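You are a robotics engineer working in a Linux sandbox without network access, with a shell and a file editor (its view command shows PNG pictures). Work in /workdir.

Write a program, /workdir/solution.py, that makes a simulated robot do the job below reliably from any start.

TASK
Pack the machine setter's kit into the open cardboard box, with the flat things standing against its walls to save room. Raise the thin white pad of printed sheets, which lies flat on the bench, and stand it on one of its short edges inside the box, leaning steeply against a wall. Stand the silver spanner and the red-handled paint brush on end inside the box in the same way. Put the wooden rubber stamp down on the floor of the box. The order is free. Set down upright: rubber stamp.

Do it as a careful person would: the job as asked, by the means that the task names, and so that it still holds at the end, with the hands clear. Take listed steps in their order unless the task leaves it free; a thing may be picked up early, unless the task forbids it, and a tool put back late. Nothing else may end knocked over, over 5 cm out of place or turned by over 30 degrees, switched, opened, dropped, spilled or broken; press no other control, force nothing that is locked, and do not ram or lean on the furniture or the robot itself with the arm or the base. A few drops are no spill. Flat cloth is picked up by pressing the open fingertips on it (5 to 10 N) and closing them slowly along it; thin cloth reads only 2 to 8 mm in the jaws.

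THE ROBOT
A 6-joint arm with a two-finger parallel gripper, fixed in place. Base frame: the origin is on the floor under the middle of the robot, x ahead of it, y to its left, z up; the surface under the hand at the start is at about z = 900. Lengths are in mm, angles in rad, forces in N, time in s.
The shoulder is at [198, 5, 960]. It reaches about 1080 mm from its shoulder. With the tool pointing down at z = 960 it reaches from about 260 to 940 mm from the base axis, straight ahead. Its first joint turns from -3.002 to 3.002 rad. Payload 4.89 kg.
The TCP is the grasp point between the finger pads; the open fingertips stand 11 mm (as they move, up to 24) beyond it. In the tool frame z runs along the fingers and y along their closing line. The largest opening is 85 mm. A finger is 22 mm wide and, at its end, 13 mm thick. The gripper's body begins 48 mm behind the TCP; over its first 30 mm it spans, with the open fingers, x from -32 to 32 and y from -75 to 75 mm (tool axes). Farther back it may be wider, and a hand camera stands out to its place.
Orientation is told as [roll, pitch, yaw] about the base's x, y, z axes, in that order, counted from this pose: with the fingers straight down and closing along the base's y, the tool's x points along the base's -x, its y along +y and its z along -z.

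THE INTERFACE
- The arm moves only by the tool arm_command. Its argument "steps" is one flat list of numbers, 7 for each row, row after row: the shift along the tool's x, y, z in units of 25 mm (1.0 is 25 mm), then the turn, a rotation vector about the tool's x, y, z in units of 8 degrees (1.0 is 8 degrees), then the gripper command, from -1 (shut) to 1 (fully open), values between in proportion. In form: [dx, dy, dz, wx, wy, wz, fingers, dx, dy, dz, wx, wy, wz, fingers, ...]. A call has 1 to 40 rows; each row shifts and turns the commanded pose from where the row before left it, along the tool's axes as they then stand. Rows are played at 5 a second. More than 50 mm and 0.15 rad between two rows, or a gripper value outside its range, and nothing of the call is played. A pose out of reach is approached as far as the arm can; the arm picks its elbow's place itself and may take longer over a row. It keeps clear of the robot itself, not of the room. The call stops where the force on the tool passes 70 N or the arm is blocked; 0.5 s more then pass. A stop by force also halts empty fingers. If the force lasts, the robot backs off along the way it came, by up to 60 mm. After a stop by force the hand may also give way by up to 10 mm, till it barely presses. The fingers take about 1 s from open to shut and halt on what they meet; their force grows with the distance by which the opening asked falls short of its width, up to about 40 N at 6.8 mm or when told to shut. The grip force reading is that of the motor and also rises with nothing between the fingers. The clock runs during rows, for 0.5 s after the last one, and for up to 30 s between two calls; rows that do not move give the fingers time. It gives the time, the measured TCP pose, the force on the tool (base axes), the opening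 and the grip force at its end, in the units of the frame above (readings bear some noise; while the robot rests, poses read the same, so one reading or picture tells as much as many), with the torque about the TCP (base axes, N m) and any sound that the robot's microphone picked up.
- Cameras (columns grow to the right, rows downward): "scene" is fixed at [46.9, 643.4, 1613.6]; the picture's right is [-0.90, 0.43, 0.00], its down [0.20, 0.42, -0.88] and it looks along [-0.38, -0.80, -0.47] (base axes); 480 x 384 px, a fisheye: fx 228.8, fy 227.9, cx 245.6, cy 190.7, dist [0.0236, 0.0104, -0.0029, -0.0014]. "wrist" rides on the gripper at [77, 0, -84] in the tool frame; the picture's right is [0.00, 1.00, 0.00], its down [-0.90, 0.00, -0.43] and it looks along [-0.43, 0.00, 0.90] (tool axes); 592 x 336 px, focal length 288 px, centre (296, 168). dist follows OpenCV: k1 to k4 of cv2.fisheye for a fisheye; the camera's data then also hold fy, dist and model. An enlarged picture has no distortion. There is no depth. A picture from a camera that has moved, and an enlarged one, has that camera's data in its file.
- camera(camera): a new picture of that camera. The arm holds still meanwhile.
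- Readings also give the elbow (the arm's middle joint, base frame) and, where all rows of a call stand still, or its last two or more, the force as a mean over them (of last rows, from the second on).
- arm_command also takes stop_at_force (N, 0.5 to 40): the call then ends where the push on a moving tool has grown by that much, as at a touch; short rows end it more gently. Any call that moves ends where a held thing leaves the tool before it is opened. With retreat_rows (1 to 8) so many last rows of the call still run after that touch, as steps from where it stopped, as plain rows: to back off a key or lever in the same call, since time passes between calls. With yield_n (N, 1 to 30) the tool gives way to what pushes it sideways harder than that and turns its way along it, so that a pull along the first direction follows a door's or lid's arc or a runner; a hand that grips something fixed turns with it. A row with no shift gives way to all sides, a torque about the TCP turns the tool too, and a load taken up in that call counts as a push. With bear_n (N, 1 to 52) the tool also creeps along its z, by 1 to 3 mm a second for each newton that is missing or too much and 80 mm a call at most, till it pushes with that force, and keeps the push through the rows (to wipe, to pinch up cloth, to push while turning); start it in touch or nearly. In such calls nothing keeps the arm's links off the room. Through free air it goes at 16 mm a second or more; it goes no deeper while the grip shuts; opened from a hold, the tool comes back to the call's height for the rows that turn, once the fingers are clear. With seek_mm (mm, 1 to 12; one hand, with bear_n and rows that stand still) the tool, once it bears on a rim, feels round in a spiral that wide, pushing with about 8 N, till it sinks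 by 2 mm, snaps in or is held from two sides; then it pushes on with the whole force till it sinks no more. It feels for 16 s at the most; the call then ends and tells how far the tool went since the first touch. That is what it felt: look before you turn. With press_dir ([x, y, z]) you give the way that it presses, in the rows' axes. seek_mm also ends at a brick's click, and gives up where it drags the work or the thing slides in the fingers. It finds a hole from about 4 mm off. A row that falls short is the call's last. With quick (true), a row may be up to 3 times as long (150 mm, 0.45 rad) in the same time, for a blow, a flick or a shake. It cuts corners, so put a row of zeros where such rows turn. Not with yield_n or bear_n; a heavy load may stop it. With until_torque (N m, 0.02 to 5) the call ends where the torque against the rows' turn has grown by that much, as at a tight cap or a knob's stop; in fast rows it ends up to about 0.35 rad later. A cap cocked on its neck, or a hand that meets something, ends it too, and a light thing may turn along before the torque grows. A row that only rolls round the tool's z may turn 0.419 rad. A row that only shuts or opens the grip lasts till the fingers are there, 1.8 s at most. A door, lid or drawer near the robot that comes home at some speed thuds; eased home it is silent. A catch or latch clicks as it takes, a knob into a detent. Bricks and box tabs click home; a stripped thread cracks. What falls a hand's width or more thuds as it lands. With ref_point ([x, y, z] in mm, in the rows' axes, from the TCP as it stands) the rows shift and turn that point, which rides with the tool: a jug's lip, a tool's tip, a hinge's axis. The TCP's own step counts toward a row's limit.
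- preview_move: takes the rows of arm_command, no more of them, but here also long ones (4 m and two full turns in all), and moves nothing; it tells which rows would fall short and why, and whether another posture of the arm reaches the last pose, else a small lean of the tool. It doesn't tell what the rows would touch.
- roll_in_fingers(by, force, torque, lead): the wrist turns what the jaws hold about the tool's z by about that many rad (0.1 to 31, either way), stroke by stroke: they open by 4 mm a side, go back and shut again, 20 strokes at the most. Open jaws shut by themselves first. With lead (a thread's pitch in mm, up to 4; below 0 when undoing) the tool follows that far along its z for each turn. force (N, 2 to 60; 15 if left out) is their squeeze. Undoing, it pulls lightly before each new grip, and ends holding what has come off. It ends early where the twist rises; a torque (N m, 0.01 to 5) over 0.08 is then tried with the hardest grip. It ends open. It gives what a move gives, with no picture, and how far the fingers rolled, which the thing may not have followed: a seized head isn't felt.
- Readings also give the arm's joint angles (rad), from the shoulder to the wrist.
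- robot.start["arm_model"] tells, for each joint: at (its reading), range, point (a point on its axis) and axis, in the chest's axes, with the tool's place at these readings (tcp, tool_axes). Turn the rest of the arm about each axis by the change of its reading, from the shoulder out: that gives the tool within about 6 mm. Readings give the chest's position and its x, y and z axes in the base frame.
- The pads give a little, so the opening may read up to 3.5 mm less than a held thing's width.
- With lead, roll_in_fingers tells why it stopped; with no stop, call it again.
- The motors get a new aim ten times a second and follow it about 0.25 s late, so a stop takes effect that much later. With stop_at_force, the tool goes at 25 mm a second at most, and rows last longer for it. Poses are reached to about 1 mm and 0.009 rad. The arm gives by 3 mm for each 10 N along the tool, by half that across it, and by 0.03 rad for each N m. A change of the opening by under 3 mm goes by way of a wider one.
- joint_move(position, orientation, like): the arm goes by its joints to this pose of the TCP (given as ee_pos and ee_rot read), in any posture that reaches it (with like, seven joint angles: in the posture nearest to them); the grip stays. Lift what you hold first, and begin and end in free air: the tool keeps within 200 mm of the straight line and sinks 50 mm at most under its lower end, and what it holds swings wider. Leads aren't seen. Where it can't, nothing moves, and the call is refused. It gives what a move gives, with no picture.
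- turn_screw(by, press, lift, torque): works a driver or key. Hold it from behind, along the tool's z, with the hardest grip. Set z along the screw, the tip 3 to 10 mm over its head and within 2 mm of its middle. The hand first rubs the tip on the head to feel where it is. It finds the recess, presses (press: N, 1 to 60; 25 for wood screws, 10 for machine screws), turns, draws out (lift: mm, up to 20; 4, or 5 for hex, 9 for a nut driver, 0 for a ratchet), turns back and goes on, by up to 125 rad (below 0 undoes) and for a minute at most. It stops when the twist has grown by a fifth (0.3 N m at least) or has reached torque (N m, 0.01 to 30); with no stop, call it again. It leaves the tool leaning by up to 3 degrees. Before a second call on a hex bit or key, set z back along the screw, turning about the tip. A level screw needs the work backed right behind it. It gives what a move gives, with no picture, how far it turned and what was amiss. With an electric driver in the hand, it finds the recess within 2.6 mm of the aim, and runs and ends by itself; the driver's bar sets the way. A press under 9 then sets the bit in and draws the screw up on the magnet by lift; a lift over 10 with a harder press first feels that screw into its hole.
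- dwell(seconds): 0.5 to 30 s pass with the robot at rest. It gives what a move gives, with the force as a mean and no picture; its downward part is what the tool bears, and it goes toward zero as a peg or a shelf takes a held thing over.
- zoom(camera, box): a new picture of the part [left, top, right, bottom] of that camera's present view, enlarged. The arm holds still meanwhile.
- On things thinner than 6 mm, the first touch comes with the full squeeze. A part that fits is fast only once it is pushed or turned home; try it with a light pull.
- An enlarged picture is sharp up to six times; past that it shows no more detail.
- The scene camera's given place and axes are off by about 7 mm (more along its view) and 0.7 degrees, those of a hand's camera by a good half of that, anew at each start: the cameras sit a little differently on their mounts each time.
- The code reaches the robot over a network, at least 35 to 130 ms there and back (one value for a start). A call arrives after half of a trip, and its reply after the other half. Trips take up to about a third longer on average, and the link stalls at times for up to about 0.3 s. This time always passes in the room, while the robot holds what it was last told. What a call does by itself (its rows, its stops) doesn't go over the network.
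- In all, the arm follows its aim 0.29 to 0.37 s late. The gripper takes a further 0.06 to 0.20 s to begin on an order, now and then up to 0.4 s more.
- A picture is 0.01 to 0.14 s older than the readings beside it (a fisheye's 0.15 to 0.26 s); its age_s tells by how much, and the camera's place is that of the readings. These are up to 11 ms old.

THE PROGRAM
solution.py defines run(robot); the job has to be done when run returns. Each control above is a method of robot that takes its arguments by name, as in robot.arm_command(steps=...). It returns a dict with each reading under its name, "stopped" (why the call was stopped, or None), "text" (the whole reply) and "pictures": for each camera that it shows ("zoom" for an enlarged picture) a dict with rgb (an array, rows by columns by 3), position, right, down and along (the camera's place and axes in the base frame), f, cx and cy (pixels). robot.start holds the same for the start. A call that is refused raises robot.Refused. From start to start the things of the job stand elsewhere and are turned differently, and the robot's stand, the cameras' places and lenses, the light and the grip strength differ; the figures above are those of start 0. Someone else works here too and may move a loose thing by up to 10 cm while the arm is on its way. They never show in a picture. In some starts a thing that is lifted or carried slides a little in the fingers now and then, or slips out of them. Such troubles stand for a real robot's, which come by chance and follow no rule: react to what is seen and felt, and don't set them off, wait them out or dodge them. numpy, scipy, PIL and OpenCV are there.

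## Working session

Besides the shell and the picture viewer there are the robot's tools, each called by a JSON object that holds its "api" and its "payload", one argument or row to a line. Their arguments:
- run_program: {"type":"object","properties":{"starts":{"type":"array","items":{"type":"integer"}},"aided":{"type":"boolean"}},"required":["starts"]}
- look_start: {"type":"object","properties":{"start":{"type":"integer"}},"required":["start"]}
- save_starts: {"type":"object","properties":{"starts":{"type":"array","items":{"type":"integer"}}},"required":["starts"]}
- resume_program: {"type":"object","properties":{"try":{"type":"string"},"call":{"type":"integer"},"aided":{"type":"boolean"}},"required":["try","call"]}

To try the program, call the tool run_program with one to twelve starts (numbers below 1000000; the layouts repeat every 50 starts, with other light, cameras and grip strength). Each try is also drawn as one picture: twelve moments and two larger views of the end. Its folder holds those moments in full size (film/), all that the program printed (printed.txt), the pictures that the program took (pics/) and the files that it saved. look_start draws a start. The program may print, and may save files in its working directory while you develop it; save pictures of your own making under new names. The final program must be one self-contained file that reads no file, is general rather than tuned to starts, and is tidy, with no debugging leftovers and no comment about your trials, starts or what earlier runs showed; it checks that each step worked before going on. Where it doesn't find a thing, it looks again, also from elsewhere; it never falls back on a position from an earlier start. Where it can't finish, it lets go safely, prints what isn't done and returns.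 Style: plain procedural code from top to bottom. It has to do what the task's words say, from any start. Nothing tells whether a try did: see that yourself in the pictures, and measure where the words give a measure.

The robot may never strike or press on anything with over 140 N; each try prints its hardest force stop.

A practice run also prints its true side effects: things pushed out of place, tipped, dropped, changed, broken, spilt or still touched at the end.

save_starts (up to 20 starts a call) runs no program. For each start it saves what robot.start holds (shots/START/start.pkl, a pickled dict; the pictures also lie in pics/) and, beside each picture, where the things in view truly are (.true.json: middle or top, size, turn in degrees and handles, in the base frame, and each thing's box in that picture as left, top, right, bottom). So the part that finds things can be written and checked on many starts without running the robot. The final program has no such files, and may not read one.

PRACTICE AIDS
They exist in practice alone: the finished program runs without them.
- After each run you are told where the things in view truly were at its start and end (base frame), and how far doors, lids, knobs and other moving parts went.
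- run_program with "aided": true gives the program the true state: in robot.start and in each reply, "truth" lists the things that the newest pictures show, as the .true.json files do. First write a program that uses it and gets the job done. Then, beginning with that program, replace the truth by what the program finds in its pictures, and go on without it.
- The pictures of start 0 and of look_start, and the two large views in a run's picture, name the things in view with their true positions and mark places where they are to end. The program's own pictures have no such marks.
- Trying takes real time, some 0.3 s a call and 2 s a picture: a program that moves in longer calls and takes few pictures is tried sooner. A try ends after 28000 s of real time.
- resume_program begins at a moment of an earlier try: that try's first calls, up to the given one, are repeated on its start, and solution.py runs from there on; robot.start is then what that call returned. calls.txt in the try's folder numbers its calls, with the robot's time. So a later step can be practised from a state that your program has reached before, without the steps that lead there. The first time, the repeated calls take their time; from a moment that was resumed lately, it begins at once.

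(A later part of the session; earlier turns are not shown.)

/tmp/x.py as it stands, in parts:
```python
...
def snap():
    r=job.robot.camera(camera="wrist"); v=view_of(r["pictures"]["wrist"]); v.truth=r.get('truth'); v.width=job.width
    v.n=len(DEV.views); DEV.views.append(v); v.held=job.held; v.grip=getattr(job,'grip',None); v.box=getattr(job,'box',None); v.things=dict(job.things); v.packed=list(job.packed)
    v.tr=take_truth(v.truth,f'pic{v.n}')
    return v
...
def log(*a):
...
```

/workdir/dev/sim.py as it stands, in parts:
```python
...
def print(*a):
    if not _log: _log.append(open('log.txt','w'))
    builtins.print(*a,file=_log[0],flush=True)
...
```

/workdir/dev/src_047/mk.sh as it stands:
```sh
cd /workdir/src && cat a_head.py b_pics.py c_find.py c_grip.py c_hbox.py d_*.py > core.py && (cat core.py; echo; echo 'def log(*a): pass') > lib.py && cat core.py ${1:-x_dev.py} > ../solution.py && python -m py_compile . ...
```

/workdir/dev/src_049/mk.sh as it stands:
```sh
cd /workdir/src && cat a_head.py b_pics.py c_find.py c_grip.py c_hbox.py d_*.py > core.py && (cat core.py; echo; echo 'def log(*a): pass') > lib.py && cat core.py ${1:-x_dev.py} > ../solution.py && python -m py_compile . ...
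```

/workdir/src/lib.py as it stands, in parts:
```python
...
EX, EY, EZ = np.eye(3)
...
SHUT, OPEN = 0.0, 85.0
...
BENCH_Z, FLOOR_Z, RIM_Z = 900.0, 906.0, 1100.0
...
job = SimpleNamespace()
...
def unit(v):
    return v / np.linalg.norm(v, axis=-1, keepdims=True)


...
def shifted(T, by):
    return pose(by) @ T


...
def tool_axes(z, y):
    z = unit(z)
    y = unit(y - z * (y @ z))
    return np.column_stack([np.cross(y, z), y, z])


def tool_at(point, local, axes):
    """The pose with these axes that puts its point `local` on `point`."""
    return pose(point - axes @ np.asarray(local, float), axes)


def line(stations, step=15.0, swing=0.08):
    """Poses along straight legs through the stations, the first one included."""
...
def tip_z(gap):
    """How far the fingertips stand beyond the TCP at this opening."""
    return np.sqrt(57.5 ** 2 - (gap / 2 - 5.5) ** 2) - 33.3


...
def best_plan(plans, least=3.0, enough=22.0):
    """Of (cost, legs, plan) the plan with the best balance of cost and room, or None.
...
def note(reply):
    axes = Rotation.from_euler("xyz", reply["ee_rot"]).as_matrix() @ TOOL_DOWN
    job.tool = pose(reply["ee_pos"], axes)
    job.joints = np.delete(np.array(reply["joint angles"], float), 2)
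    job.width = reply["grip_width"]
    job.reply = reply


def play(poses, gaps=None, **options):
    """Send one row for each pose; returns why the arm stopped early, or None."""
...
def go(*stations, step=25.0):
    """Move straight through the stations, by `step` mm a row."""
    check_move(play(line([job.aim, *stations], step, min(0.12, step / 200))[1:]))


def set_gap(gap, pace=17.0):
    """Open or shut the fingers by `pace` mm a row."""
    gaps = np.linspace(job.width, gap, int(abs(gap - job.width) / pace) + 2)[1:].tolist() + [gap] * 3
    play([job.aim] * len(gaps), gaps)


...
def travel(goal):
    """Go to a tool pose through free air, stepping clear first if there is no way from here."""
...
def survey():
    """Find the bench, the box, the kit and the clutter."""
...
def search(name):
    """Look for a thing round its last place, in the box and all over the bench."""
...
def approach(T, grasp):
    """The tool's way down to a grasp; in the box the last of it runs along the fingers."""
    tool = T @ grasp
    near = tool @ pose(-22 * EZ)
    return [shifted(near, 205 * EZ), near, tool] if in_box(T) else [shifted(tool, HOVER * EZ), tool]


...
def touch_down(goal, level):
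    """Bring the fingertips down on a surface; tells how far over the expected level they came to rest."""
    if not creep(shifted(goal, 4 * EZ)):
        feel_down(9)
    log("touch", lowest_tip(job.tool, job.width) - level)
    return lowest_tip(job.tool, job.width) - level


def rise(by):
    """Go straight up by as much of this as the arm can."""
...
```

{"api": "run_program", "payload": {
  "starts": [355,356,357,358,359,360,361,362,363,364,365,366],
  "aided": true
}}

```text
start 355: the program ran to its end; ended at 405 s after 139 calls; force stops 0; side effects: none; picture: runs/055_start355/film.png
truly, at the start (base frame, mm): pad of moulding recipe sheets middle [393.0, 352.0, 903.0], turned 12.0 degrees; open cardboard box middle [460.0, -73.0, 1000.0], turned -166.0 degrees; spanner middle [415.0, 782.0, 904.0], turned 42.0 degrees; paint brush middle [594.0, 400.0, 908.0], turned -44.0 degrees; rubber stamp middle [360.0, -635.0, 939.0], turned 132.0 degrees; carton top [463.0, -75.0, 906.0], turned -166.0 degrees; plastic cup middle [609.0, 170.0, 953.0], turned -105.0 degrees
truly, at the end (base frame, mm): pad of moulding recipe sheets middle [356.0, -105.0, 978.0], turned 14.0 degrees; open cardboard box middle [458.0, -74.0, 1000.0], turned -166.0 degrees; spanner middle [562.0, -52.0, 991.0], turned -165.0 degrees; paint brush middle [470.0, -1.0, 1013.0], turned -77.0 degrees; rubber stamp middle [442.0, -80.0, 945.0], turned -16.0 degrees; carton top [460.0, -76.0, 906.0], turned -166.0 degrees
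truly, parts that move: blue find part key slides from 0 (shut) to 3 (open) mm: -0 at the start, -0 to -0 on the way, -0 at the end; black forward key slides from 0 (shut) to 3 (open) mm: -0 at the start, -0 to -0 on the way, -0 at the end; yellow reset key slides from 0 (shut) to 3 (open) mm: -0 at the start, -0 to -0 on the way, -0 at the end; white back key slides from 0 (shut) to 3 (open) mm: -0 at the start, -0 to -0 on the way, -0 at the end; tester ram slides from 0 (shut) to 58 (open) mm: 0 at the start, 0 to 0 on the way, 0 at the end; kitchen scale tare button slides from 0 (shut) to 2 (open) mm: -0 at the start, -0 to -0 on the way, -0 at the end; green test key slides from 0 (shut) to 3 (open) mm: -0 at the start, -0 to -0 on the way, -0 at the end; feed handwheel turns from 0 (shut) to 360 (open) degrees: -0 at the start, -0 to -0 on the way, -0 at the end
 171.0 setback brush the brush slipped out of the fingers call59
4 packed

start 356: the program ran to its end; ended at 1181 s after 460 calls; force stops 0; side effects: stamp tipped; picture: runs/055_start356/film.png
truly, at the start (base frame, mm): pad of moulding recipe sheets middle [555.0, -111.0, 903.0], turned 90.0 degrees; open cardboard box middle [320.0, -383.0, 1000.0], turned 132.0 degrees; spanner middle [985.0, 280.0, 904.0], turned 107.0 degrees; paint brush middle [731.0, 84.0, 908.0], turned 163.0 degrees; rubber stamp middle [25.0, -760.0, 939.0], turned 23.0 degrees
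truly, at the end (base frame, mm): pad of moulding recipe sheets middle [330.0, -373.0, 909.0], turned 132.0 degrees; open cardboard box middle [320.0, -383.0, 1000.0], turned 132.0 degrees; spanner middle [400.0, -455.0, 991.0], turned 131.0 degrees; paint brush middle [269.0, -434.0, 1013.0], turned 40.0 degrees; rubber stamp middle [64.0, -642.0, 916.0], turned 17.0 degrees; cup lid middle [354.0, -715.0, 1004.0], turned -130.0 degrees; plastic cup middle [284.0, -778.0, 953.0], turned -110.0 degrees; plastic cup middle [354.0, -715.0, 953.0], turned -130.0 degrees
truly, parts that move: tester ram slides from 0 (shut) to 58 (open) mm: 0 at the start, 0 to 0 on the way, 0 at the end; kitchen scale tare button slides from 0 (shut) to 2 (open) mm: -0 at the start, -0 to -0 on the way, -0 at the end; green test key slides from 0 (shut) to 3 (open) mm: -0 at the start, -0 to -0 on the way, -0 at the end; blue air valve turns from 0 (shut) to 90 (open) degrees: 0 at the start, 0 to 0 on the way, 0 at the end; feed handwheel turns from 0 (shut) to 360 (open) degrees: -0 at the start, -0 to -0 on the way, -0 at the end; red belt off key slides from 0 (shut) to 3 (open) mm: -0 at the start, -0 to -0 on the way, -0 at the end; green belt on key slides from 0 (shut) to 3 (open) mm: -0 at the start, -0 to -0 on the way, -0 at the end; yellow reset key slides from 0 (shut) to 3 (open) mm: -0 at the start, -0 to -0 on the way, -0 at the end
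Not done: the stamp is not packed (the hand has no room to take the stamp).
Not done: the pad is not packed (the hand has no room to take the pad).
 101.8 setback stamp the stamp slipped out of the fingers call40
 205.2 setback stamp the stamp was not found call92
 407.0 setback pad the pad slipped out of the fingers call162
 425.5 setback pad the hand has no room to take the pad call173
 449.1 setback pad the hand has no room to take the pad call184
 473.7 setback pad the hand has no room to take the pad call195
 497.6 setback pad the hand has no room to take the pad call206
 580.2 setback spanner the spanner slipped out of the fingers call231
 622.1 setback spanner the spanner slipped out of the fingers call245
 659.4 setback spanner the spanner slipped out of the fingers call259
 882.9 setback stamp the stamp was not found call347
1004.2 setback stamp the hand has no room to take the stamp call393
1170.0 setback stamp the hand has no room to take the stamp call459
2 packed

start 357: the program ran to its end; ended at 405 s after 137 calls; force stops 0; side effects: none; picture: runs/055_start357/film.png
truly, at the start (base frame, mm): pad of moulding recipe sheets middle [480.0, -272.0, 903.0], turned 112.0 degrees; open cardboard box middle [369.0, -515.0, 1000.0], turned -45.0 degrees; spanner middle [950.0, 134.0, 904.0], turned 51.0 degrees; paint brush middle [680.0, -16.0, 908.0], turned -135.0 degrees; rubber stamp middle [61.0, -810.0, 939.0], turned 29.0 degrees
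truly, at the end (base frame, mm): pad of moulding recipe sheets middle [303.0, -428.0, 977.0], turned 135.0 degrees; open cardboard box middle [369.0, -515.0, 1000.0], turned -45.0 degrees; spanner middle [320.0, -569.0, 991.0], turned 51.0 degrees; paint brush middle [444.0, -581.0, 1014.0], turned 134.0 degrees; rubber stamp middle [372.0, -511.0, 945.0], turned -45.0 degrees; blue find part key middle [564.0, -655.0, 952.0], slid to -0.0 (shut 0.0, open 3.0); plastic cup middle [642.0, -472.0, 953.0], turned -150.0 degrees; black forward key middle [599.0, -620.0, 952.0], slid to -0.0 (shut 0.0, open 3.0); yellow reset key middle [528.0, -691.0, 952.0], slid to -0.0 (shut 0.0, open 3.0)
truly, parts that move: tester ram slides from 0 (shut) to 58 (open) mm: 0 at the start, 0 to 0 on the way, 0 at the end; kitchen scale tare button slides from 0 (shut) to 2 (open) mm: -0 at the start, -0 to -0 on the way, -0 at the end; green test key slides from 0 (shut) to 3 (open) mm: -0 at the start, -0 to -0 on the way, -0 at the end; yellow reset key slides from 0 (shut) to 3 (open) mm: -0 at the start, -0 to -0 on the way, -0 at the end; green belt on key slides from 0 (shut) to 3 (open) mm: -0 at the start, -0 to -0 on the way, -0 at the end; blue find part key slides from 0 (shut) to 3 (open) mm: -0 at the start, -0 to -0 on the way, -0 at the end; feed handwheel turns from 0 (shut) to 360 (open) degrees: -0 at the start, -0 to -0 on the way, -0 at the end; red belt off key slides from 0 (shut) to 3 (open) mm: -0 at the start, -0 to -0 on the way, -0 at the end
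4 packed

start 358: the program ran to its end; ended at 401 s after 148 calls; force stops 0; side effects: none; picture: runs/055_start358/film.png
truly, at the start (base frame, mm): pad of moulding recipe sheets middle [460.0, 155.0, 903.0], turned 46.0 degrees; open cardboard box middle [535.0, -108.0, 1000.0], turned 18.0 degrees; spanner middle [414.0, 664.0, 904.0], turned -178.0 degrees; paint brush middle [419.0, 385.0, 908.0], turned 12.0 degrees; rubber stamp middle [392.0, -562.0, 939.0], turned 112.0 degrees
truly, at the end (base frame, mm): pad of moulding recipe sheets middle [633.0, -69.0, 978.0], turned -162.0 degrees; open cardboard box middle [536.0, -108.0, 1000.0], turned 18.0 degrees; spanner middle [562.0, -177.0, 991.0], turned 114.0 degrees; paint brush middle [436.0, -141.0, 1014.0], turned 16.0 degrees; rubber stamp middle [532.0, -105.0, 945.0], turned 21.0 degrees; cup lid middle [623.0, -355.0, 1004.0], turned -85.0 degrees; plastic cup middle [623.0, -355.0, 953.0], turned -85.0 degrees; green belt on key middle [812.0, -200.0, 952.0], slid to -0.0 (shut 0.0, open 3.0); plastic cup middle [618.0, -450.0, 953.0], turned -65.0 degrees; yellow reset key middle [812.0, -115.0, 952.0], slid to -0.0 (shut 0.0, open 3.0); feed handwheel middle [813.0, -395.0, 1000.0], turned to -0.0 degrees (shut 0.0, open 360.0); blue find part key middle [812.0, -65.0, 952.0], slid to -0.0 (shut 0.0, open 3.0); black forward key middle [812.0, -15.0, 952.0], slid to -0.0 (shut 0.0, open 3.0); red emergency stop button middle [885.0, -235.0, 968.0], slid to 0.0 (shut 0.0, open 6.0); plastic cup middle [648.0, 120.0, 953.0], turned -105.0 degrees; red main switch middle [885.0, -105.0, 957.0], turned to 0.0 degrees (shut -90.0, open 0.0)
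truly, parts that move: black forward key slides from 0 (shut) to 3 (open) mm: -0 at the start, -0 to -0 on the way, -0 at the end; white back key slides from 0 (shut) to 3 (open) mm: -0 at the start, -0 to -0 on the way, -0 at the end; blue find part key slides from 0 (shut) to 3 (open) mm: -0 at the start, -0 to -0 on the way, -0 at the end; tester ram slides from 0 (shut) to 58 (open) mm: 0 at the start, 0 to 0 on the way, 0 at the end; kitchen scale tare button slides from 0 (shut) to 2 (open) mm: -0 at the start, -0 to -0 on the way, -0 at the end; green test key slides from 0 (shut) to 3 (open) mm: -0 at the start, -0 to -0 on the way, -0 at the end; yellow reset key slides from 0 (shut) to 3 (open) mm: -0 at the start, -0 to -0 on the way, -0 at the end; feed handwheel turns from 0 (shut) to 360 (open) degrees: -0 at the start, -0 to -0 on the way, -0 at the end
4 packed

start 359: the program ran to its end; ended at 698 s after 270 calls; force stops 0; side effects: none; picture: runs/055_start359/film.png
truly, at the start (base frame, mm): pad of moulding recipe sheets middle [286.0, 594.0, 903.0], turned 84.0 degrees; open cardboard box middle [549.0, 421.0, 1000.0], turned 59.0 degrees; spanner middle [90.0, 912.0, 904.0], turned -136.0 degrees; paint brush middle [-18.0, 792.0, 908.0], turned -42.0 degrees; carton top [545.0, 421.0, 906.0], turned 59.0 degrees
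truly, at the end (base frame, mm): pad of moulding recipe sheets middle [520.0, 367.0, 919.0], turned 155.0 degrees; open cardboard box middle [549.0, 422.0, 1000.0], turned 59.0 degrees; spanner middle [488.0, 475.0, 991.0], turned -27.0 degrees; paint brush middle [596.0, 509.0, 1013.0], turned -122.0 degrees; rubber stamp middle [549.0, 428.0, 945.0], turned 61.0 degrees; plastic cup middle [463.0, 647.0, 953.0], turned -60.0 degrees; blue find part key middle [655.0, 634.0, 952.0], slid to -0.0 (shut 0.0, open 3.0); yellow reset key middle [691.0, 599.0, 952.0], slid to -0.0 (shut 0.0, open 3.0)
truly, parts that move: tester ram slides from 0 (shut) to 58 (open) mm: 0 at the start, 0 to 0 on the way, 0 at the end; green test key slides from 0 (shut) to 3 (open) mm: -0 at the start, -0 to -0 on the way, -0 at the end; feed handwheel turns from 0 (shut) to 360 (open) degrees: -0 at the start, -0 to -0 on the way, -0 at the end; green belt on key slides from 0 (shut) to 3 (open) mm: -0 at the start, -0 to -0 on the way, -0 at the end; red belt off key slides from 0 (shut) to 3 (open) mm: -0 at the start, -0 to -0 on the way, -0 at the end; red emergency stop button slides from 0 (shut) to 6 (open) mm: 0 at the start, 0 to 0 on the way, 0 at the end; yellow reset key slides from 0 (shut) to 3 (open) mm: -0 at the start, -0 to -0 on the way, -0 at the end; blue find part key slides from 0 (shut) to 3 (open) mm: -0 at the start, -0 to -0 on the way, -0 at the end
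Not done: the pad is not packed (the hand has no room to take the pad).
 186.8 setback brush the brush slipped out of the fingers call72
 328.4 setback pad the pad slipped out of the fingers call120
 342.9 setback pad the hand has no room to take the pad call131
 366.8 setback pad the hand has no room to take the pad call142
 391.2 setback pad the hand has no room to take the pad call153
 415.9 setback pad the hand has no room to take the pad call164
 456.1 setback spanner the spanner slipped out of the fingers call175
 534.2 setback spanner the spanner slipped out of the fingers call204
 561.6 setback spanner the spanner slipped out of the fingers call216
 633.0 setback spanner the spanner slipped out of the fingers call245
3 packed

start 360: the program ran to its end; ended at 405 s after 139 calls; force stops 0; side effects: none; picture: runs/055_start360/film.png
truly, at the start (base frame, mm): pad of moulding recipe sheets middle [441.0, 452.0, 903.0], turned 105.0 degrees; open cardboard box middle [543.0, -3.0, 1000.0], turned 0.0 degrees; spanner middle [495.0, 773.0, 904.0], turned -67.0 degrees; paint brush middle [658.0, 489.0, 908.0], turned -66.0 degrees; rubber stamp middle [447.0, -474.0, 939.0], turned -120.0 degrees; carton top [541.0, 0.0, 906.0], turned 0.0 degrees
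truly, at the end (base frame, mm): pad of moulding recipe sheets middle [650.0, 0.0, 978.0], turned 0.0 degrees; open cardboard box middle [545.0, -3.0, 1000.0], turned 0.0 degrees; spanner middle [539.0, -76.0, 991.0], turned 88.0 degrees; paint brush middle [442.0, -3.0, 1013.0], turned -2.0 degrees; rubber stamp middle [545.0, 3.0, 945.0], turned 180.0 degrees; cup lid middle [681.0, -255.0, 1004.0], turned -85.0 degrees
truly, parts that move: tester ram slides from 0 (shut) to 58 (open) mm: 0 at the start, 0 to 0 on the way, 0 at the end; green test key slides from 0 (shut) to 3 (open) mm: -0 at the start, -0 to -0 on the way, -0 at the end; kitchen scale tare button slides from 0 (shut) to 2 (open) mm: -0 at the start, -0 to -0 on the way, -0 at the end; feed handwheel turns from 0 (shut) to 360 (open) degrees: -0 at the start, -0 to -0 on the way, -0 at the end; top drawer slides from 0 (shut) to 360 (open) mm: 0 at the start, 0 to 0 on the way, 0 at the end; middle drawer slides from 0 (shut) to 360 (open) mm: 0 at the start, 0 to 0 on the way, 0 at the end; red main switch turns from -90 (shut) to 0 (open) degrees: 0 at the start, 0 to 0 on the way, 0 at the end; black mode switch turns from 0 (shut) to 60 (open) degrees: 0 at the start, 0 to 0 on the way, 0 at the end
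4 packed

start 361: the program ran to its end; ended at 822 s after 342 calls; force stops 0; side effects: none; picture: runs/055_start361/film.png
truly, at the start (base frame, mm): pad of moulding recipe sheets middle [563.0, -213.0, 903.0], turned -97.0 degrees; open cardboard box middle [491.0, -516.0, 1000.0], turned 49.0 degrees; spanner middle [861.0, 45.0, 904.0], turned -32.0 degrees; paint brush middle [842.0, -98.0, 908.0], turned -55.0 degrees; rubber stamp middle [161.0, -753.0, 939.0], turned 166.0 degrees; carton top [487.0, -515.0, 906.0], turned 49.0 degrees
truly, at the end (base frame, mm): pad of moulding recipe sheets middle [560.0, -352.0, 972.0], turned 49.0 degrees; open cardboard box middle [491.0, -516.0, 1000.0], turned 49.0 degrees; spanner middle [525.0, -587.0, 991.0], turned 137.0 degrees; paint brush middle [423.0, -591.0, 1013.0], turned 49.0 degrees; rubber stamp middle [492.0, -522.0, 945.0], turned 44.0 degrees; carton top [487.0, -515.0, 906.0], turned 49.0 degrees; cup lid middle [398.0, -759.0, 1004.0], turned -130.0 degrees; plastic cup middle [398.0, -759.0, 953.0], turned -130.0 degrees; plastic cup middle [752.0, -440.0, 953.0], turned -150.0 degrees
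truly, parts that move: tester ram slides from 0 (shut) to 58 (open) mm: 0 at the start, 0 to 0 on the way, 0 at the end; green test key slides from 0 (shut) to 3 (open) mm: -0 at the start, -0 to -0 on the way, -0 at the end; blue find part key slides from 0 (shut) to 3 (open) mm: -0 at the start, -0 to -0 on the way, -0 at the end; black forward key slides from 0 (shut) to 3 (open) mm: -0 at the start, -0 to -0 on the way, -0 at the end; feed handwheel turns from 0 (shut) to 360 (open) degrees: -0 at the start, -0 to -0 on the way, -0 at the end; green belt on key slides from 0 (shut) to 3 (open) mm: -0 at the start, -0 to -0 on the way, -0 at the end; red belt off key slides from 0 (shut) to 3 (open) mm: -0 at the start, -0 to -0 on the way, -0 at the end; red emergency stop button slides from 0 (shut) to 6 (open) mm: 0 at the start, 0 to 0 on the way, 0 at the end
Not done: the pad is not packed (the pad was not found).
 278.1 setback pad the pad slipped out of the fingers call97
 380.0 setback pad the pad was not found call149
 495.8 setback pad the pad was not found call202
 611.3 setback pad the pad was not found call255
 725.4 setback pad the pad was not found call308
3 packed

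start 362: the program ran to its end; ended at 1206 s after 496 calls; force stops 0; side effects: none; picture: runs/055_start362/film.png
truly, at the start (base frame, mm): pad of moulding recipe sheets middle [467.0, 181.0, 903.0], turned 132.0 degrees; open cardboard box middle [549.0, -129.0, 1000.0], turned -10.0 degrees; spanner middle [455.0, 765.0, 904.0], turned -63.0 degrees; paint brush middle [589.0, 398.0, 908.0], turned -160.0 degrees; rubber stamp middle [386.0, -607.0, 939.0], turned -54.0 degrees; carton top [547.0, -126.0, 906.0], turned -10.0 degrees
truly, at the end (base frame, mm): pad of moulding recipe sheets middle [654.0, -140.0, 978.0], turned -9.0 degrees; open cardboard box middle [550.0, -124.0, 1000.0], turned -9.0 degrees; spanner middle [445.0, -104.0, 991.0], turned -10.0 degrees; paint brush middle [539.0, -189.0, 1013.0], turned 83.0 degrees; rubber stamp middle [551.0, -105.0, 945.0], turned 141.0 degrees; carton top [548.0, -121.0, 906.0], turned -9.0 degrees; plastic cup middle [685.0, 76.0, 953.0], turned -105.0 degrees
truly, parts that move: black forward key slides from 0 (shut) to 3 (open) mm: -0 at the start, -0 to -0 on the way, -0 at the end; white back key slides from 0 (shut) to 3 (open) mm: -0 at the start, -0 to -0 on the way, -0 at the end; blue find part key slides from 0 (shut) to 3 (open) mm: -0 at the start, -0 to -0 on the way, -0 at the end; tester ram slides from 0 (shut) to 58 (open) mm: 0 at the start, 0 to 0 on the way, 0 at the end; kitchen scale tare button slides from 0 (shut) to 2 (open) mm: -0 at the start, -0 to -0 on the way, -0 at the end; blue air valve turns from 0 (shut) to 90 (open) degrees: 0 at the start, 0 to 0 on the way, 0 at the end; green test key slides from 0 (shut) to 3 (open) mm: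 -0 at the start, -0 to -0 on the way, -0 at the end; yellow reset key slides from 0 (shut) to 3 (open) mm: -0 at the start, -0 to -0 on the way, -0 at the end
 100.9 setback stamp the stamp slipped out of the fingers call42
 278.6 setback stamp the hand has no room to take the stamp call143
 360.6 setback brush the brush slipped out of the fingers call167
 627.2 setback spanner the spanner slipped out of the fingers call264
 652.6 setback spanner the spanner slipped out of the fingers call276
 691.0 setback spanner the spanner slipped out of the fingers call291
 736.0 setback spanner the spanner slipped out of the fingers call305
1078.9 setback stamp the stamp slipped out of the fingers call455
1123.8 setback stamp the stamp slipped out of the fingers call468
4 packed

start 363: the program ran to its end; ended at 427 s after 155 calls; force stops 0; side effects: none; picture: runs/055_start363/film.png
truly, at the start (base frame, mm): pad of moulding recipe sheets middle [505.0, 292.0, 903.0], turned -41.0 degrees; open cardboard box middle [603.0, -16.0, 1000.0], turned -12.0 degrees; spanner middle [468.0, 648.0, 904.0], turned -31.0 degrees; paint brush middle [524.0, 477.0, 908.0], turned 178.0 degrees; rubber stamp middle [479.0, -523.0, 939.0], turned 55.0 degrees; carton top [602.0, -13.0, 906.0], turned -12.0 degrees
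truly, at the end (base frame, mm): pad of moulding recipe sheets middle [491.0, 10.0, 978.0], turned -12.0 degrees; open cardboard box middle [599.0, -16.0, 1000.0], turned -12.0 degrees; spanner middle [596.0, -88.0, 991.0], turned 75.0 degrees; paint brush middle [653.0, 48.0, 1013.0], turned -102.0 degrees; rubber stamp middle [595.0, -14.0, 945.0], turned 168.0 degrees; cup lid middle [710.0, -270.0, 1004.0], turned -85.0 degrees; plastic cup middle [710.0, -270.0, 953.0], turned -85.0 degrees
truly, parts that move: tester ram slides from 0 (shut) to 58 (open) mm: 0 at the start, 0 to 0 on the way, 0 at the end; kitchen scale tare button slides from 0 (shut) to 2 (open) mm: -0 at the start, -0 to -0 on the way, -0 at the end; blue air valve turns from 0 (shut) to 90 (open) degrees: 0 at the start, 0 to 0 on the way, 0 at the end; green test key slides from 0 (shut) to 3 (open) mm: -0 at the start, -0 to -0 on the way, -0 at the end; black forward key slides from 0 (shut) to 3 (open) mm: -0 at the start, -0 to -0 on the way, -0 at the end; feed handwheel turns from 0 (shut) to 360 (open) degrees: -0 at the start, -0 to -0 on the way, -0 at the end; red main switch turns from -90 (shut) to 0 (open) degrees: 0 at the start, 0 to 0 on the way, 0 at the end; black mode switch turns from 0 (shut) to 60 (open) degrees: 0 at the start, 0 to 0 on the way, 0 at the end
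4 packed

start 364: the program ran to its end; ended at 1645 s after 556 calls; force stops 0; side effects: none; picture: runs/055_start364/film.png
truly, at the start (base frame, mm): pad of moulding recipe sheets middle [614.0, -49.0, 903.0], turned 124.0 degrees; open cardboard box middle [325.0, -378.0, 1000.0], turned -139.0 degrees; spanner middle [874.0, 270.0, 904.0], turned 81.0 degrees; paint brush middle [759.0, 76.0, 908.0], turned -57.0 degrees; rubber stamp middle [119.0, -643.0, 939.0], turned 28.0 degrees; carton top [329.0, -378.0, 906.0], turned -139.0 degrees; cup lid middle [264.0, -624.0, 1004.0], turned -130.0 degrees; plastic cup middle [617.0, -306.0, 953.0], turned -150.0 degrees
truly, at the end (base frame, mm): pad of moulding recipe sheets middle [412.0, -312.0, 978.0], turned 41.0 degrees; open cardboard box middle [325.0, -378.0, 1000.0], turned -139.0 degrees; spanner middle [277.0, -323.0, 991.0], turned -50.0 degrees; paint brush middle [264.0, -453.0, 1012.0], turned 41.0 degrees; rubber stamp middle [331.0, -379.0, 945.0], turned 42.0 degrees; carton top [328.0, -379.0, 906.0], turned -139.0 degrees; cup lid middle [264.0, -624.0, 1004.0], turned -130.0 degrees; plastic cup middle [264.0, -624.0, 953.0], turned -130.0 degrees
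truly, parts that move: tester ram slides from 0 (shut) to 58 (open) mm: 0 at the start, 0 to 0 on the way, 0 at the end; kitchen scale tare button slides from 0 (shut) to 2 (open) mm: -0 at the start, -0 to -0 on the way, -0 at the end; green test key slides from 0 (shut) to 3 (open) mm: -0 at the start, -0 to -0 on the way, -0 at the end; blue air valve turns from 0 (shut) to 90 (open) degrees: 0 at the start, 0 to 0 on the way, 0 at the end; feed handwheel turns from 0 (shut) to 360 (open) degrees: -0 at the start, -0 to -0 on the way, -0 at the end; red belt off key slides from 0 (shut) to 3 (open) mm: -0 at the start, -0 to -0 on the way, -0 at the end; green belt on key slides from 0 (shut) to 3 (open) mm: -0 at the start, -0 to -0 on the way, -0 at the end; blue find part key slides from 0 (shut) to 3 (open) mm: -0 at the start, -0 to -0 on the way, -0 at the end
 108.1 setback stamp the stamp slipped out of the fingers call40
1412.8 setback brush the brush slipped out of the fingers call475
4 packed

start 365: the program ran to its end; ended at 511 s after 183 calls; force stops 0; side effects: none; picture: runs/055_start365/film.png
truly, at the start (base frame, mm): pad of moulding recipe sheets middle [667.0, -117.0, 903.0], turned -14.0 degrees; open cardboard box middle [451.0, -413.0, 1000.0], turned -44.0 degrees; spanner middle [946.0, 132.0, 904.0], turned -146.0 degrees; paint brush middle [653.0, 112.0, 908.0], turned -127.0 degrees; rubber stamp middle [-3.0, -627.0, 939.0], turned 19.0 degrees; carton top [452.0, -409.0, 906.0], turned -44.0 degrees
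truly, at the end (base frame, mm): pad of moulding recipe sheets middle [379.0, -328.0, 978.0], turned -44.0 degrees; open cardboard box middle [450.0, -412.0, 1000.0], turned -44.0 degrees; spanner middle [530.0, -482.0, 991.0], turned 135.0 degrees; paint brush middle [405.0, -463.0, 1014.0], turned 48.0 degrees; rubber stamp middle [423.0, -378.0, 945.0], turned -29.0 degrees; carton top [451.0, -408.0, 906.0], turned -44.0 degrees; plastic cup middle [681.0, -370.0, 953.0], turned -150.0 degrees; black forward key middle [634.0, -514.0, 952.0], slid to -0.0 (shut 0.0, open 3.0); blue find part key middle [599.0, -549.0, 952.0], slid to -0.0 (shut 0.0, open 3.0); white back key middle [670.0, -479.0, 952.0], slid to -0.0 (shut 0.0, open 3.0); yellow reset key middle [564.0, -585.0, 952.0], slid to -0.0 (shut 0.0, open 3.0)
truly, parts that move: tester ram slides from 0 (shut) to 58 (open) mm: 0 at the start, 0 to 0 on the way, 0 at the end; kitchen scale tare button slides from 0 (shut) to 2 (open) mm: -0 at the start, -0 to -0 on the way, -0 at the end; green test key slides from 0 (shut) to 3 (open) mm: -0 at the start, -0 to -0 on the way, -0 at the end; blue air valve turns from 0 (shut) to 90 (open) degrees: 0 at the start, 0 to 0 on the way, 0 at the end; feed handwheel turns from 0 (shut) to 360 (open) degrees: -0 at the start, -0 to -0 on the way, -0 at the end; red belt off key slides from 0 (shut) to 3 (open) mm: -0 at the start, -0 to -0 on the way, -0 at the end; green belt on key slides from 0 (shut) to 3 (open) mm: -0 at the start, -0 to -0 on the way, -0 at the end; yellow reset key slides from 0 (shut) to 3 (open) mm: -0 at the start, -0 to -0 on the way, -0 at the end
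 305.8 setback spanner the spanner slipped out of the fingers call108
 339.5 setback spanner the spanner slipped out of the fingers call121
 366.7 setback spanner the spanner slipped out of the fingers call132
 408.1 setback spanner the spanner slipped out of the fingers call145
 435.8 setback spanner the spanner slipped out of the fingers call157
4 packed

start 366: the program ran to its end; ended at 412 s after 146 calls; force stops 0; side effects: none; picture: runs/055_start366/film.png
truly, at the start (base frame, mm): pad of moulding recipe sheets middle [444.0, -175.0, 903.0], turned 133.0 degrees; open cardboard box middle [380.0, -456.0, 1000.0], turned 133.0 degrees; spanner middle [866.0, 138.0, 904.0], turned 98.0 degrees; paint brush middle [684.0, -66.0, 908.0], turned 167.0 degrees; rubber stamp middle [29.0, -708.0, 939.0], turned -124.0 degrees; carton top [379.0, -460.0, 906.0], turned 133.0 degrees
truly, at the end (base frame, mm): pad of moulding recipe sheets middle [306.0, -384.0, 977.0], turned 133.0 degrees; open cardboard box middle [380.0, -457.0, 1000.0], turned 133.0 degrees; spanner middle [325.0, -510.0, 990.0], turned 41.0 degrees; paint brush middle [447.0, -529.0, 1012.0], turned 131.0 degrees; rubber stamp middle [370.0, -448.0, 945.0], turned -43.0 degrees; carton top [380.0, -460.0, 906.0], turned 133.0 degrees; cup lid middle [252.0, -683.0, 1004.0], turned -130.0 degrees; plastic cup middle [252.0, -683.0, 953.0], turned -130.0 degrees
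truly, parts that move: tester ram slides from 0 (shut) to 58 (open) mm: 0 at the start, 0 to 0 on the way, 0 at the end; kitchen scale tare button slides from 0 (shut) to 2 (open) mm: -0 at the start, -0 to -0 on the way, -0 at the end; blue air valve turns from 0 (shut) to 90 (open) degrees: 0 at the start, 0 to 0 on the way, 0 at the end; green test key slides from 0 (shut) to 3 (open) mm: -0 at the start, -0 to -0 on the way, -0 at the end; black forward key slides from 0 (shut) to 3 (open) mm: -0 at the start, -0 to -0 on the way, -0 at the end; green belt on key slides from 0 (shut) to 3 (open) mm: -0 at the start, -0 to -0 on the way, -0 at the end; feed handwheel turns from 0 (shut) to 360 (open) degrees: -0 at the start, -0 to -0 on the way, -0 at the end; red belt off key slides from 0 (shut) to 3 (open) mm: -0 at the start, -0 to -0 on the way, -0 at the end
4 packed
```

```bash
cd /workdir/src; python st.py 055 | grep -v "spot \|SLIP.*w 0\.\| inbox \|setback" | cut -c1-175 | head -70
```

```text
055_start355 405.4 st:ta br:ta br:ta pa:sl pa:pi sp:ta  pad: 106 906 1050 spanner: 75 905 1076 brush: 76 905 1122 stamp: 0 906 984
     171.0 call59 STOP the held thing left the tool rows 4 p [537.7, 452.6, 939.6] w 0.2 held brush since 1.6
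     205.7 call73 SLIP brush [46.7 -0.3 66.6] -> [44.  -0.8 69.6] w 30.6 tilt 79 since 14.6 z 1324.3
     205.7 grip 0.85 [ 3.3  1.2 -1.5  0.2] 9.95 pic24 inhand [44.  -0.8 69.6] model [49.2 -1.3 68.4] tilt 79 model 76
     309.0 rim [45.7 57.6]
055_start356 1180.7 st:ta br:sh br:ta pa:sl pa:sl pa:pi pa:No pa:No pa:No pa:No sp:sl sp:ta sp:ta sp:ta sp:sh sp:ta st:No st:No  pad: 0 906 912 spanner: 76 905 1076 brush: 75 
     101.8 call40 STOP the held thing left the tool rows 21 p [165.9, -663.0, 1076.0] w 0.0 held stamp since 8.0
     278.8 call119 SLIP brush [47.8  0.2 55.8] -> [34.7  0.6 54.6] w 27.4 tilt 81 since 16.4 z 1314.1
     278.8 grip 0.68 [  4.6  -0.  -14.2   1.2] 23.66 pic45 inhand [35.3  0.6 55.4] model [48.  -2.2 56.9] tilt 81 model 76
     407.0 call162 STOP the held thing left the tool rows 29 p [391.1, -461.0, 1278.7] w 0.0 held pad since 18.8
     580.2 call231 STOP the held thing left the tool rows 35 p [792.6, -18.9, 968.3] w 0.0 held spanner since 12.9
     622.1 call245 STOP the held thing left the tool rows 30 p [497.1, -283.0, 1122.6] w 0.1 held spanner since 15.5
     659.4 call259 STOP the held thing left the tool rows 18 p [489.1, -301.9, 1137.1] w 0.0 held spanner since 12.4
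055_start357 405.1 st:ta br:ta pa:sl pa:sl pa:pi sp:ta  pad: 108 906 1049 spanner: 76 905 1077 brush: 76 905 1123 stamp: 0 906 984
     178.1 grip 0.71 [ 2.8 -0.   0.3 -0.6] 9.14 pic23 inhand [46.8  1.1 66.1] model [47.1 -2.3 65.4] tilt 77 model 76
055_start358 401.0 st:ta br:ta pa:sl pa:pi sp:sh sp:ta  pad: 106 906 1050 spanner: 76 905 1077 brush: 77 905 1123 stamp: 0 906 984
055_start359 698.4 st:sh st:ta br:sh br:ta pa:sl pa:pi pa:No pa:No pa:No pa:No sp:sh sp:sh sp:ta sp:sh sp:sh sp:sh sp:ta  pad: 11 906 932 spanner: 77 905 1077 brush: 76 905 11
     186.8 call72 STOP the held thing left the tool rows 8 p [86.9, 751.6, 1026.8] w 0.2 held brush since 6.9
     225.3 call86 SLIP brush [46.  -0.9 66.1] -> [36.5 -0.8 68.9] w 29.4 tilt 83 since 17.6 z 1319.6
     225.3 grip 0.82 [ 7.2  1.2 -4.6 -1.2] 21.94 pic25 inhand [36.5 -0.8 68.9] model [46.6  0.  65.6] tilt 83 model 76
     328.4 call120 STOP the held thing left the tool rows 8 p [493.0, 333.3, 1277.0] w 0.1 held pad since 25.1
     456.1 call175 STOP the held thing left the tool rows 8 p [67.6, 764.2, 1027.7] w 0.1 held spanner since 6.8
     534.2 call204 STOP the held thing left the tool rows 29 p [376.1, 557.1, 1201.0] w 0.0 held spanner since 13.9
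     561.6 call216 STOP the held thing left the tool rows 5 p [297.3, 623.2, 992.6] w 0.3 held spanner since 3.8
     633.0 call245 STOP the held thing left the tool rows 20 p [258.4, 560.7, 934.3] w 0.0 held spanner since 11.7
055_start360 404.7 st:ta br:ta pa:sl pa:pi sp:sh sp:ta  pad: 106 906 1050 spanner: 76 905 1076 brush: 76 905 1122 stamp: 0 906 984
     150.5 grip 0.71 [1.5 1.5 5.7 0.9] 10.47 pic21 inhand [51.9 -0.6 58.8] model [50.  -0.  57.1] tilt 1 model 0
055_start361 821.3 st:ta br:ta pa:sl pa:pi sp:ta  pad: 74 900 1044 spanner: 76 905 1077 brush: 75 904 1122 stamp: 0 906 984
     174.2 call62 SLIP brush [47.4 -1.1 66. ] -> [39.4  1.4 73.4] w 30.3 tilt 84 since 18.0 z 1317.9
     175.2 grip 0.88 [ 8.4 -1.1  0.6  0.4] 24.31 pic21 inhand [39.2  2.1 73.2] model [45.9 -0.9 64.2] tilt 84 model 76
     278.1 call97 STOP the held thing left the tool rows 29 p [561.8, -394.8, 1275.9] w 0.0 held pad since 15.3
     774.4 call321 SLIP spanner [26.2  0.7 59.6] -> [24.4  0.5 61.7] w 12.9 tilt 80 since 20.4 z 1280.8
055_start362 1205.6 st:ta st:sh st:No br:sh br:sh br:sh br:ta pa:sl pa:pi sp:sh sp:ta sp:ta sp:ta sp:ta sp:ta st:sh st:sh st:ta st:ta  pad: 106 906 1050 spanner: 104 905 1076 
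     100.9 call42 STOP the held thing left the tool rows 23 p [528.8, -281.7, 1162.4] w 0.0 held stamp since 9.2
     327.7 shut 0.00 19.00
     360.6 call167 STOP the held thing left the tool rows 11 p [460.3, 489.2, 982.6] w 0.0 held brush since 6.2
     434.5 call196 SLIP brush [52.3 -2.7 58.7] -> [47.7 -2.  63. ] w 30.3 tilt 81 since 17.9 z 1316.9
     434.5 grip 0.83 [ 4.   1.6 -0.5  0.7] 11.62 pic73 inhand [47.7 -2.  63. ] model [52.6 -2.8 58.1] tilt 81 model 76
     627.2 call264 STOP the held thing left the tool rows 40 p [506.0, 363.8, 974.0] w 0.0 held spanner since 17.2
     691.0 call291 STOP the held thing left the tool rows 40 p [551.0, 234.4, 976.9] w 0.0 held spanner since 14.7
     736.0 call305 STOP the held thing left the tool rows 40 p [480.8, -86.0, 1277.4] w 0.1 held spanner since 21.4
     1032.0 shut 16.90 21
     1078.9 call455 STOP the held thing left the tool rows 19 p [472.4, -531.8, 996.4] w 0.0 held stamp since 9.4
055_start363 426.4 st:ta br:ta br:sh br:ta pa:sl pa:pi sp:ta  pad: 75 906 1051 spanner: 75 905 1076 brush: 76 905 1122 stamp: 0 906 984
     140.4 touch 15.85
     176.7 call70 SLIP brush [-27.3   0.9  13.4] -> [-28.2   0.2  15.7] w 51.1 tilt 3 since 11.8 z 1026.5
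     220.2 call86 SLIP brush [49.6 -0.9 69.4] -> [43.1  0.8 76.7] w 30.8 tilt 84 since 15.7 z 1318.8
     220.2 grip 0.89 [ 7.2 -0.7  3.8 -2. ] 22.00 pic26 inhand [43.1  0.8 76.7] model [45.8  0.7 65.1] tilt 84 model 76
     395.2 call141 SLIP spanner [23.8 -0.6 56.2] -> [20.  -0.6 60.2] w 12.8 tilt 82 since 24.8 z 1266.3
     397.4 grip 0.59 [ 7.5  1.2 -0.9 -0.4] 18.88 pic39 inhand [19.3 -1.  59.8] model [23.7  0.9 55.2] tilt 83 model 76
055_start364 1645.3 st:ta st:dr st:dr st:dr st:dr st:dr st:dr st:dr st:dr st:dr st:dr st:dr st:dr st:dr st:dr st:dr st:dr st:dr st:dr st:sh st:sh st:ta br:sh br:ta br:ta pa:sl
     108.1 call40 STOP the held thing left the tool rows 26 p [318.3, -413.1, 1180.1] w 0.0 held stamp since 16.9
     148.8 touch 19.33
     249.1 touch 19.02
     354.6 touch 19.44
     653.3 touch 19.32
     1377.3 shut 23.70 19.00
     1412.8 call475 STOP the held thing left the tool rows 4 p [709.7, 78.8, 940.5] w 0.1 held brush since 2.0
     1436.2 call487 SLIP brush [47.4  1.5 64.9] -> [44.8  0.9 67.5] w 30.3 tilt 8 since 3.2 z 991.8
     1436.2 grip 0.86 [ 8.5 -1.3  2.1  0. ] 24.82 pic157 inhand [44.8  0.9 67.5] model [50.7  0.6 57.1] tilt 8 model 0
     1454.8 call489 SLIP brush [44.8  0.9 67.5] -> [29.8  2.9 75.2] w 29.5 tilt 72 since 21.8 z 1295.5
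     1457.1 grip 0.78 [13.2 -2.5 -7.3 -0.9] 39.27 pic158 inhand [29.6  3.  75.6] model [46.3  1.5 65.8] tilt 87 model 76
     1612.6 call543 SLIP spanner [24.4 -0.3 58.9] -> [22.6 -0.4 60.7] w 12.2 tilt 81 since 18.2 z 1279.0
     1612.6 grip 0.68 [3.8 0.6 0.1 0.2] 9.65 pic171 inhand [22.6 -0.4 60.7] model [23.3 -1.4 56.3] tilt 81 model 76
055_start365 510.9 st:ta br:ta pa:sl pa:pi sp:sh sp:sh sp:sh sp:sh sp:ta sp:ta  pad: 73 906 1050 spanner: 78 906 1077 brush: 76 905 1123 stamp: 0 906 984
     103.1 call40 SLIP stamp [-7.9  0.3 19.5] -> [-8.8  3.1 20.1] w 30.4 tilt 7 since 10.5 z 1191.8
     150.3 grip 0.81 [-0.7 -3.5  3.  -0.2] 9.53 pic20 inhand [46.8  5.7 66.8] model [44.6  3.6 63.9] tilt 0 model 0
     252.8 call90 SLIP pad [-0.1 -0.4 75.1] -> [ 3.4  0.3 80.6] w 6.1 tilt 82 since 16.4 z 1276.8
     252.8 rim [88.1 39.9]
     264.6 floor True 9.73
```

```bash
cd /workdir/src; cat > x_corner.py <<'E'

def _run(robot):
    vars(job).update(robot=robot, camera_fix=np.eye(4), calibrated=False, cast=0, gap=OPEN, held=None, things={},
                     packed=set(), lost=set(), failed=[], fits={}, pad_place=None, box_shifted=False,
                     dice=np.random.default_rng(1))
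    note(robot.start); job.aim = job.tool
    survey(); log('move','x','y')
    for w,squeeze in ((50,0),(30,0),(50,47)):
        search('pad'); T=job.things['pad']; plans=[]
        for sx,sy,side in product((1,-1),(1,-1),(1,-1)):
            b=unit(np.array([sx,sy,0.])); p=np.array([74*sx,52.5*sy,-3])-b*(w/2-11)
            g=tool_at(p,[0,0,tip_z(w+20)],tool_axes(-EZ,side*np.cross(EZ,b)))
            plans.append((0,[(approach(T,g),w+20,'pad',None,True)],g))
        g=best_plan(plans); job.gap=w+20; way=approach(T,g); travel(way[0]); h=touch_down(way[1],BENCH_Z)
        go(shifted(job.aim,(0.4+tip_z(w)-tip_z(w+20))*EZ)); v=snap(); print('before',v.tr['pad']['centre'],v.tr['pad']['yaw'])
        set_gap(squeeze,4); v=snap(); print(w,'shut',job.width,job.reply['gripper_force'],v.tr['pad']['centre'],v.tr['pad']['yaw'])
        if job.width>10:
            for up in (15,40,60,80):
                play(line([job.aim,shifted(job.aim,up*EZ)],8)[1:]); v=snap(); print(up,job.width,v.tr['pad']['centre'],v.tr['pad']['tilt'])
                if job.width<5: break
        set_gap(60); rise(100)
E
cat x_dev.py x_corner.py > /tmp/x.py; sh mk.sh /tmp/x.py
```

```text
(no output)
```

{"api": "run_program", "payload": {
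  "starts": [360],
  "aided": true
}}

```text
start 360: the program ran to its end; ended at 165 s after 73 calls; force stops 0; side effects: none; picture: runs/056_start360/film.png
truly, at the start (base frame, mm): pad of moulding recipe sheets middle [441.0, 452.0, 903.0], turned 105.0 degrees; open cardboard box middle [543.0, -3.0, 1000.0], turned 0.0 degrees; spanner middle [495.0, 773.0, 904.0], turned -67.0 degrees; paint brush middle [658.0, 489.0, 908.0], turned -66.0 degrees; rubber stamp middle [447.0, -474.0, 939.0], turned -120.0 degrees; carton top [541.0, 0.0, 906.0], turned 0.0 degrees
truly, at the end (base frame, mm): pad of moulding recipe sheets middle [491.0, 378.0, 903.0], turned 102.0 degrees; open cardboard box middle [543.0, -3.0, 1000.0], turned 0.0 degrees; spanner middle [495.0, 773.0, 904.0], turned -67.0 degrees; paint brush middle [658.0, 489.0, 908.0], turned -66.0 degrees; rubber stamp middle [447.0, -474.0, 939.0], turned -120.0 degrees; plastic cup middle [706.0, 220.0, 953.0], turned -105.0 degrees
truly, parts that move: tester ram slides from 0 (shut) to 58 (open) mm: 0 at the start, 0 to 0 on the way, 0 at the end; green test key slides from 0 (shut) to 3 (open) mm: -0 at the start, -0 to -0 on the way, -0 at the end; kitchen scale tare button slides from 0 (shut) to 2 (open) mm: -0 at the start, -0 to -0 on the way, -0 at the end; feed handwheel turns from 0 (shut) to 360 (open) degrees: -0 at the start, -0 to -0 on the way, -0 at the end; top drawer slides from 0 (shut) to 360 (open) mm: 0 at the start, 0 to 0 on the way, 0 at the end; middle drawer slides from 0 (shut) to 360 (open) mm: 0 at the start, 0 to 0 on the way, 0 at the end
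before [474.0, 387.0, 903.0] 104.0
50 shut 0.0 29.4 [474.0, 387.0, 903.0] 104.0
before [474.0, 387.0, 903.0] 104.0
30 shut 0.0 28.7 [487.0, 379.0, 903.0] 103.0
before [487.0, 379.0, 903.0] 103.0
50 shut 47.7 0.0 [490.0, 378.0, 903.0] 102.0
15 47.7 [491.0, 378.0, 903.0] 0
40 47.7 [491.0, 378.0, 903.0] 0
60 47.7 [491.0, 378.0, 903.0] 0
80 47.7 [491.0, 378.0, 903.0] 0
0 packed
```

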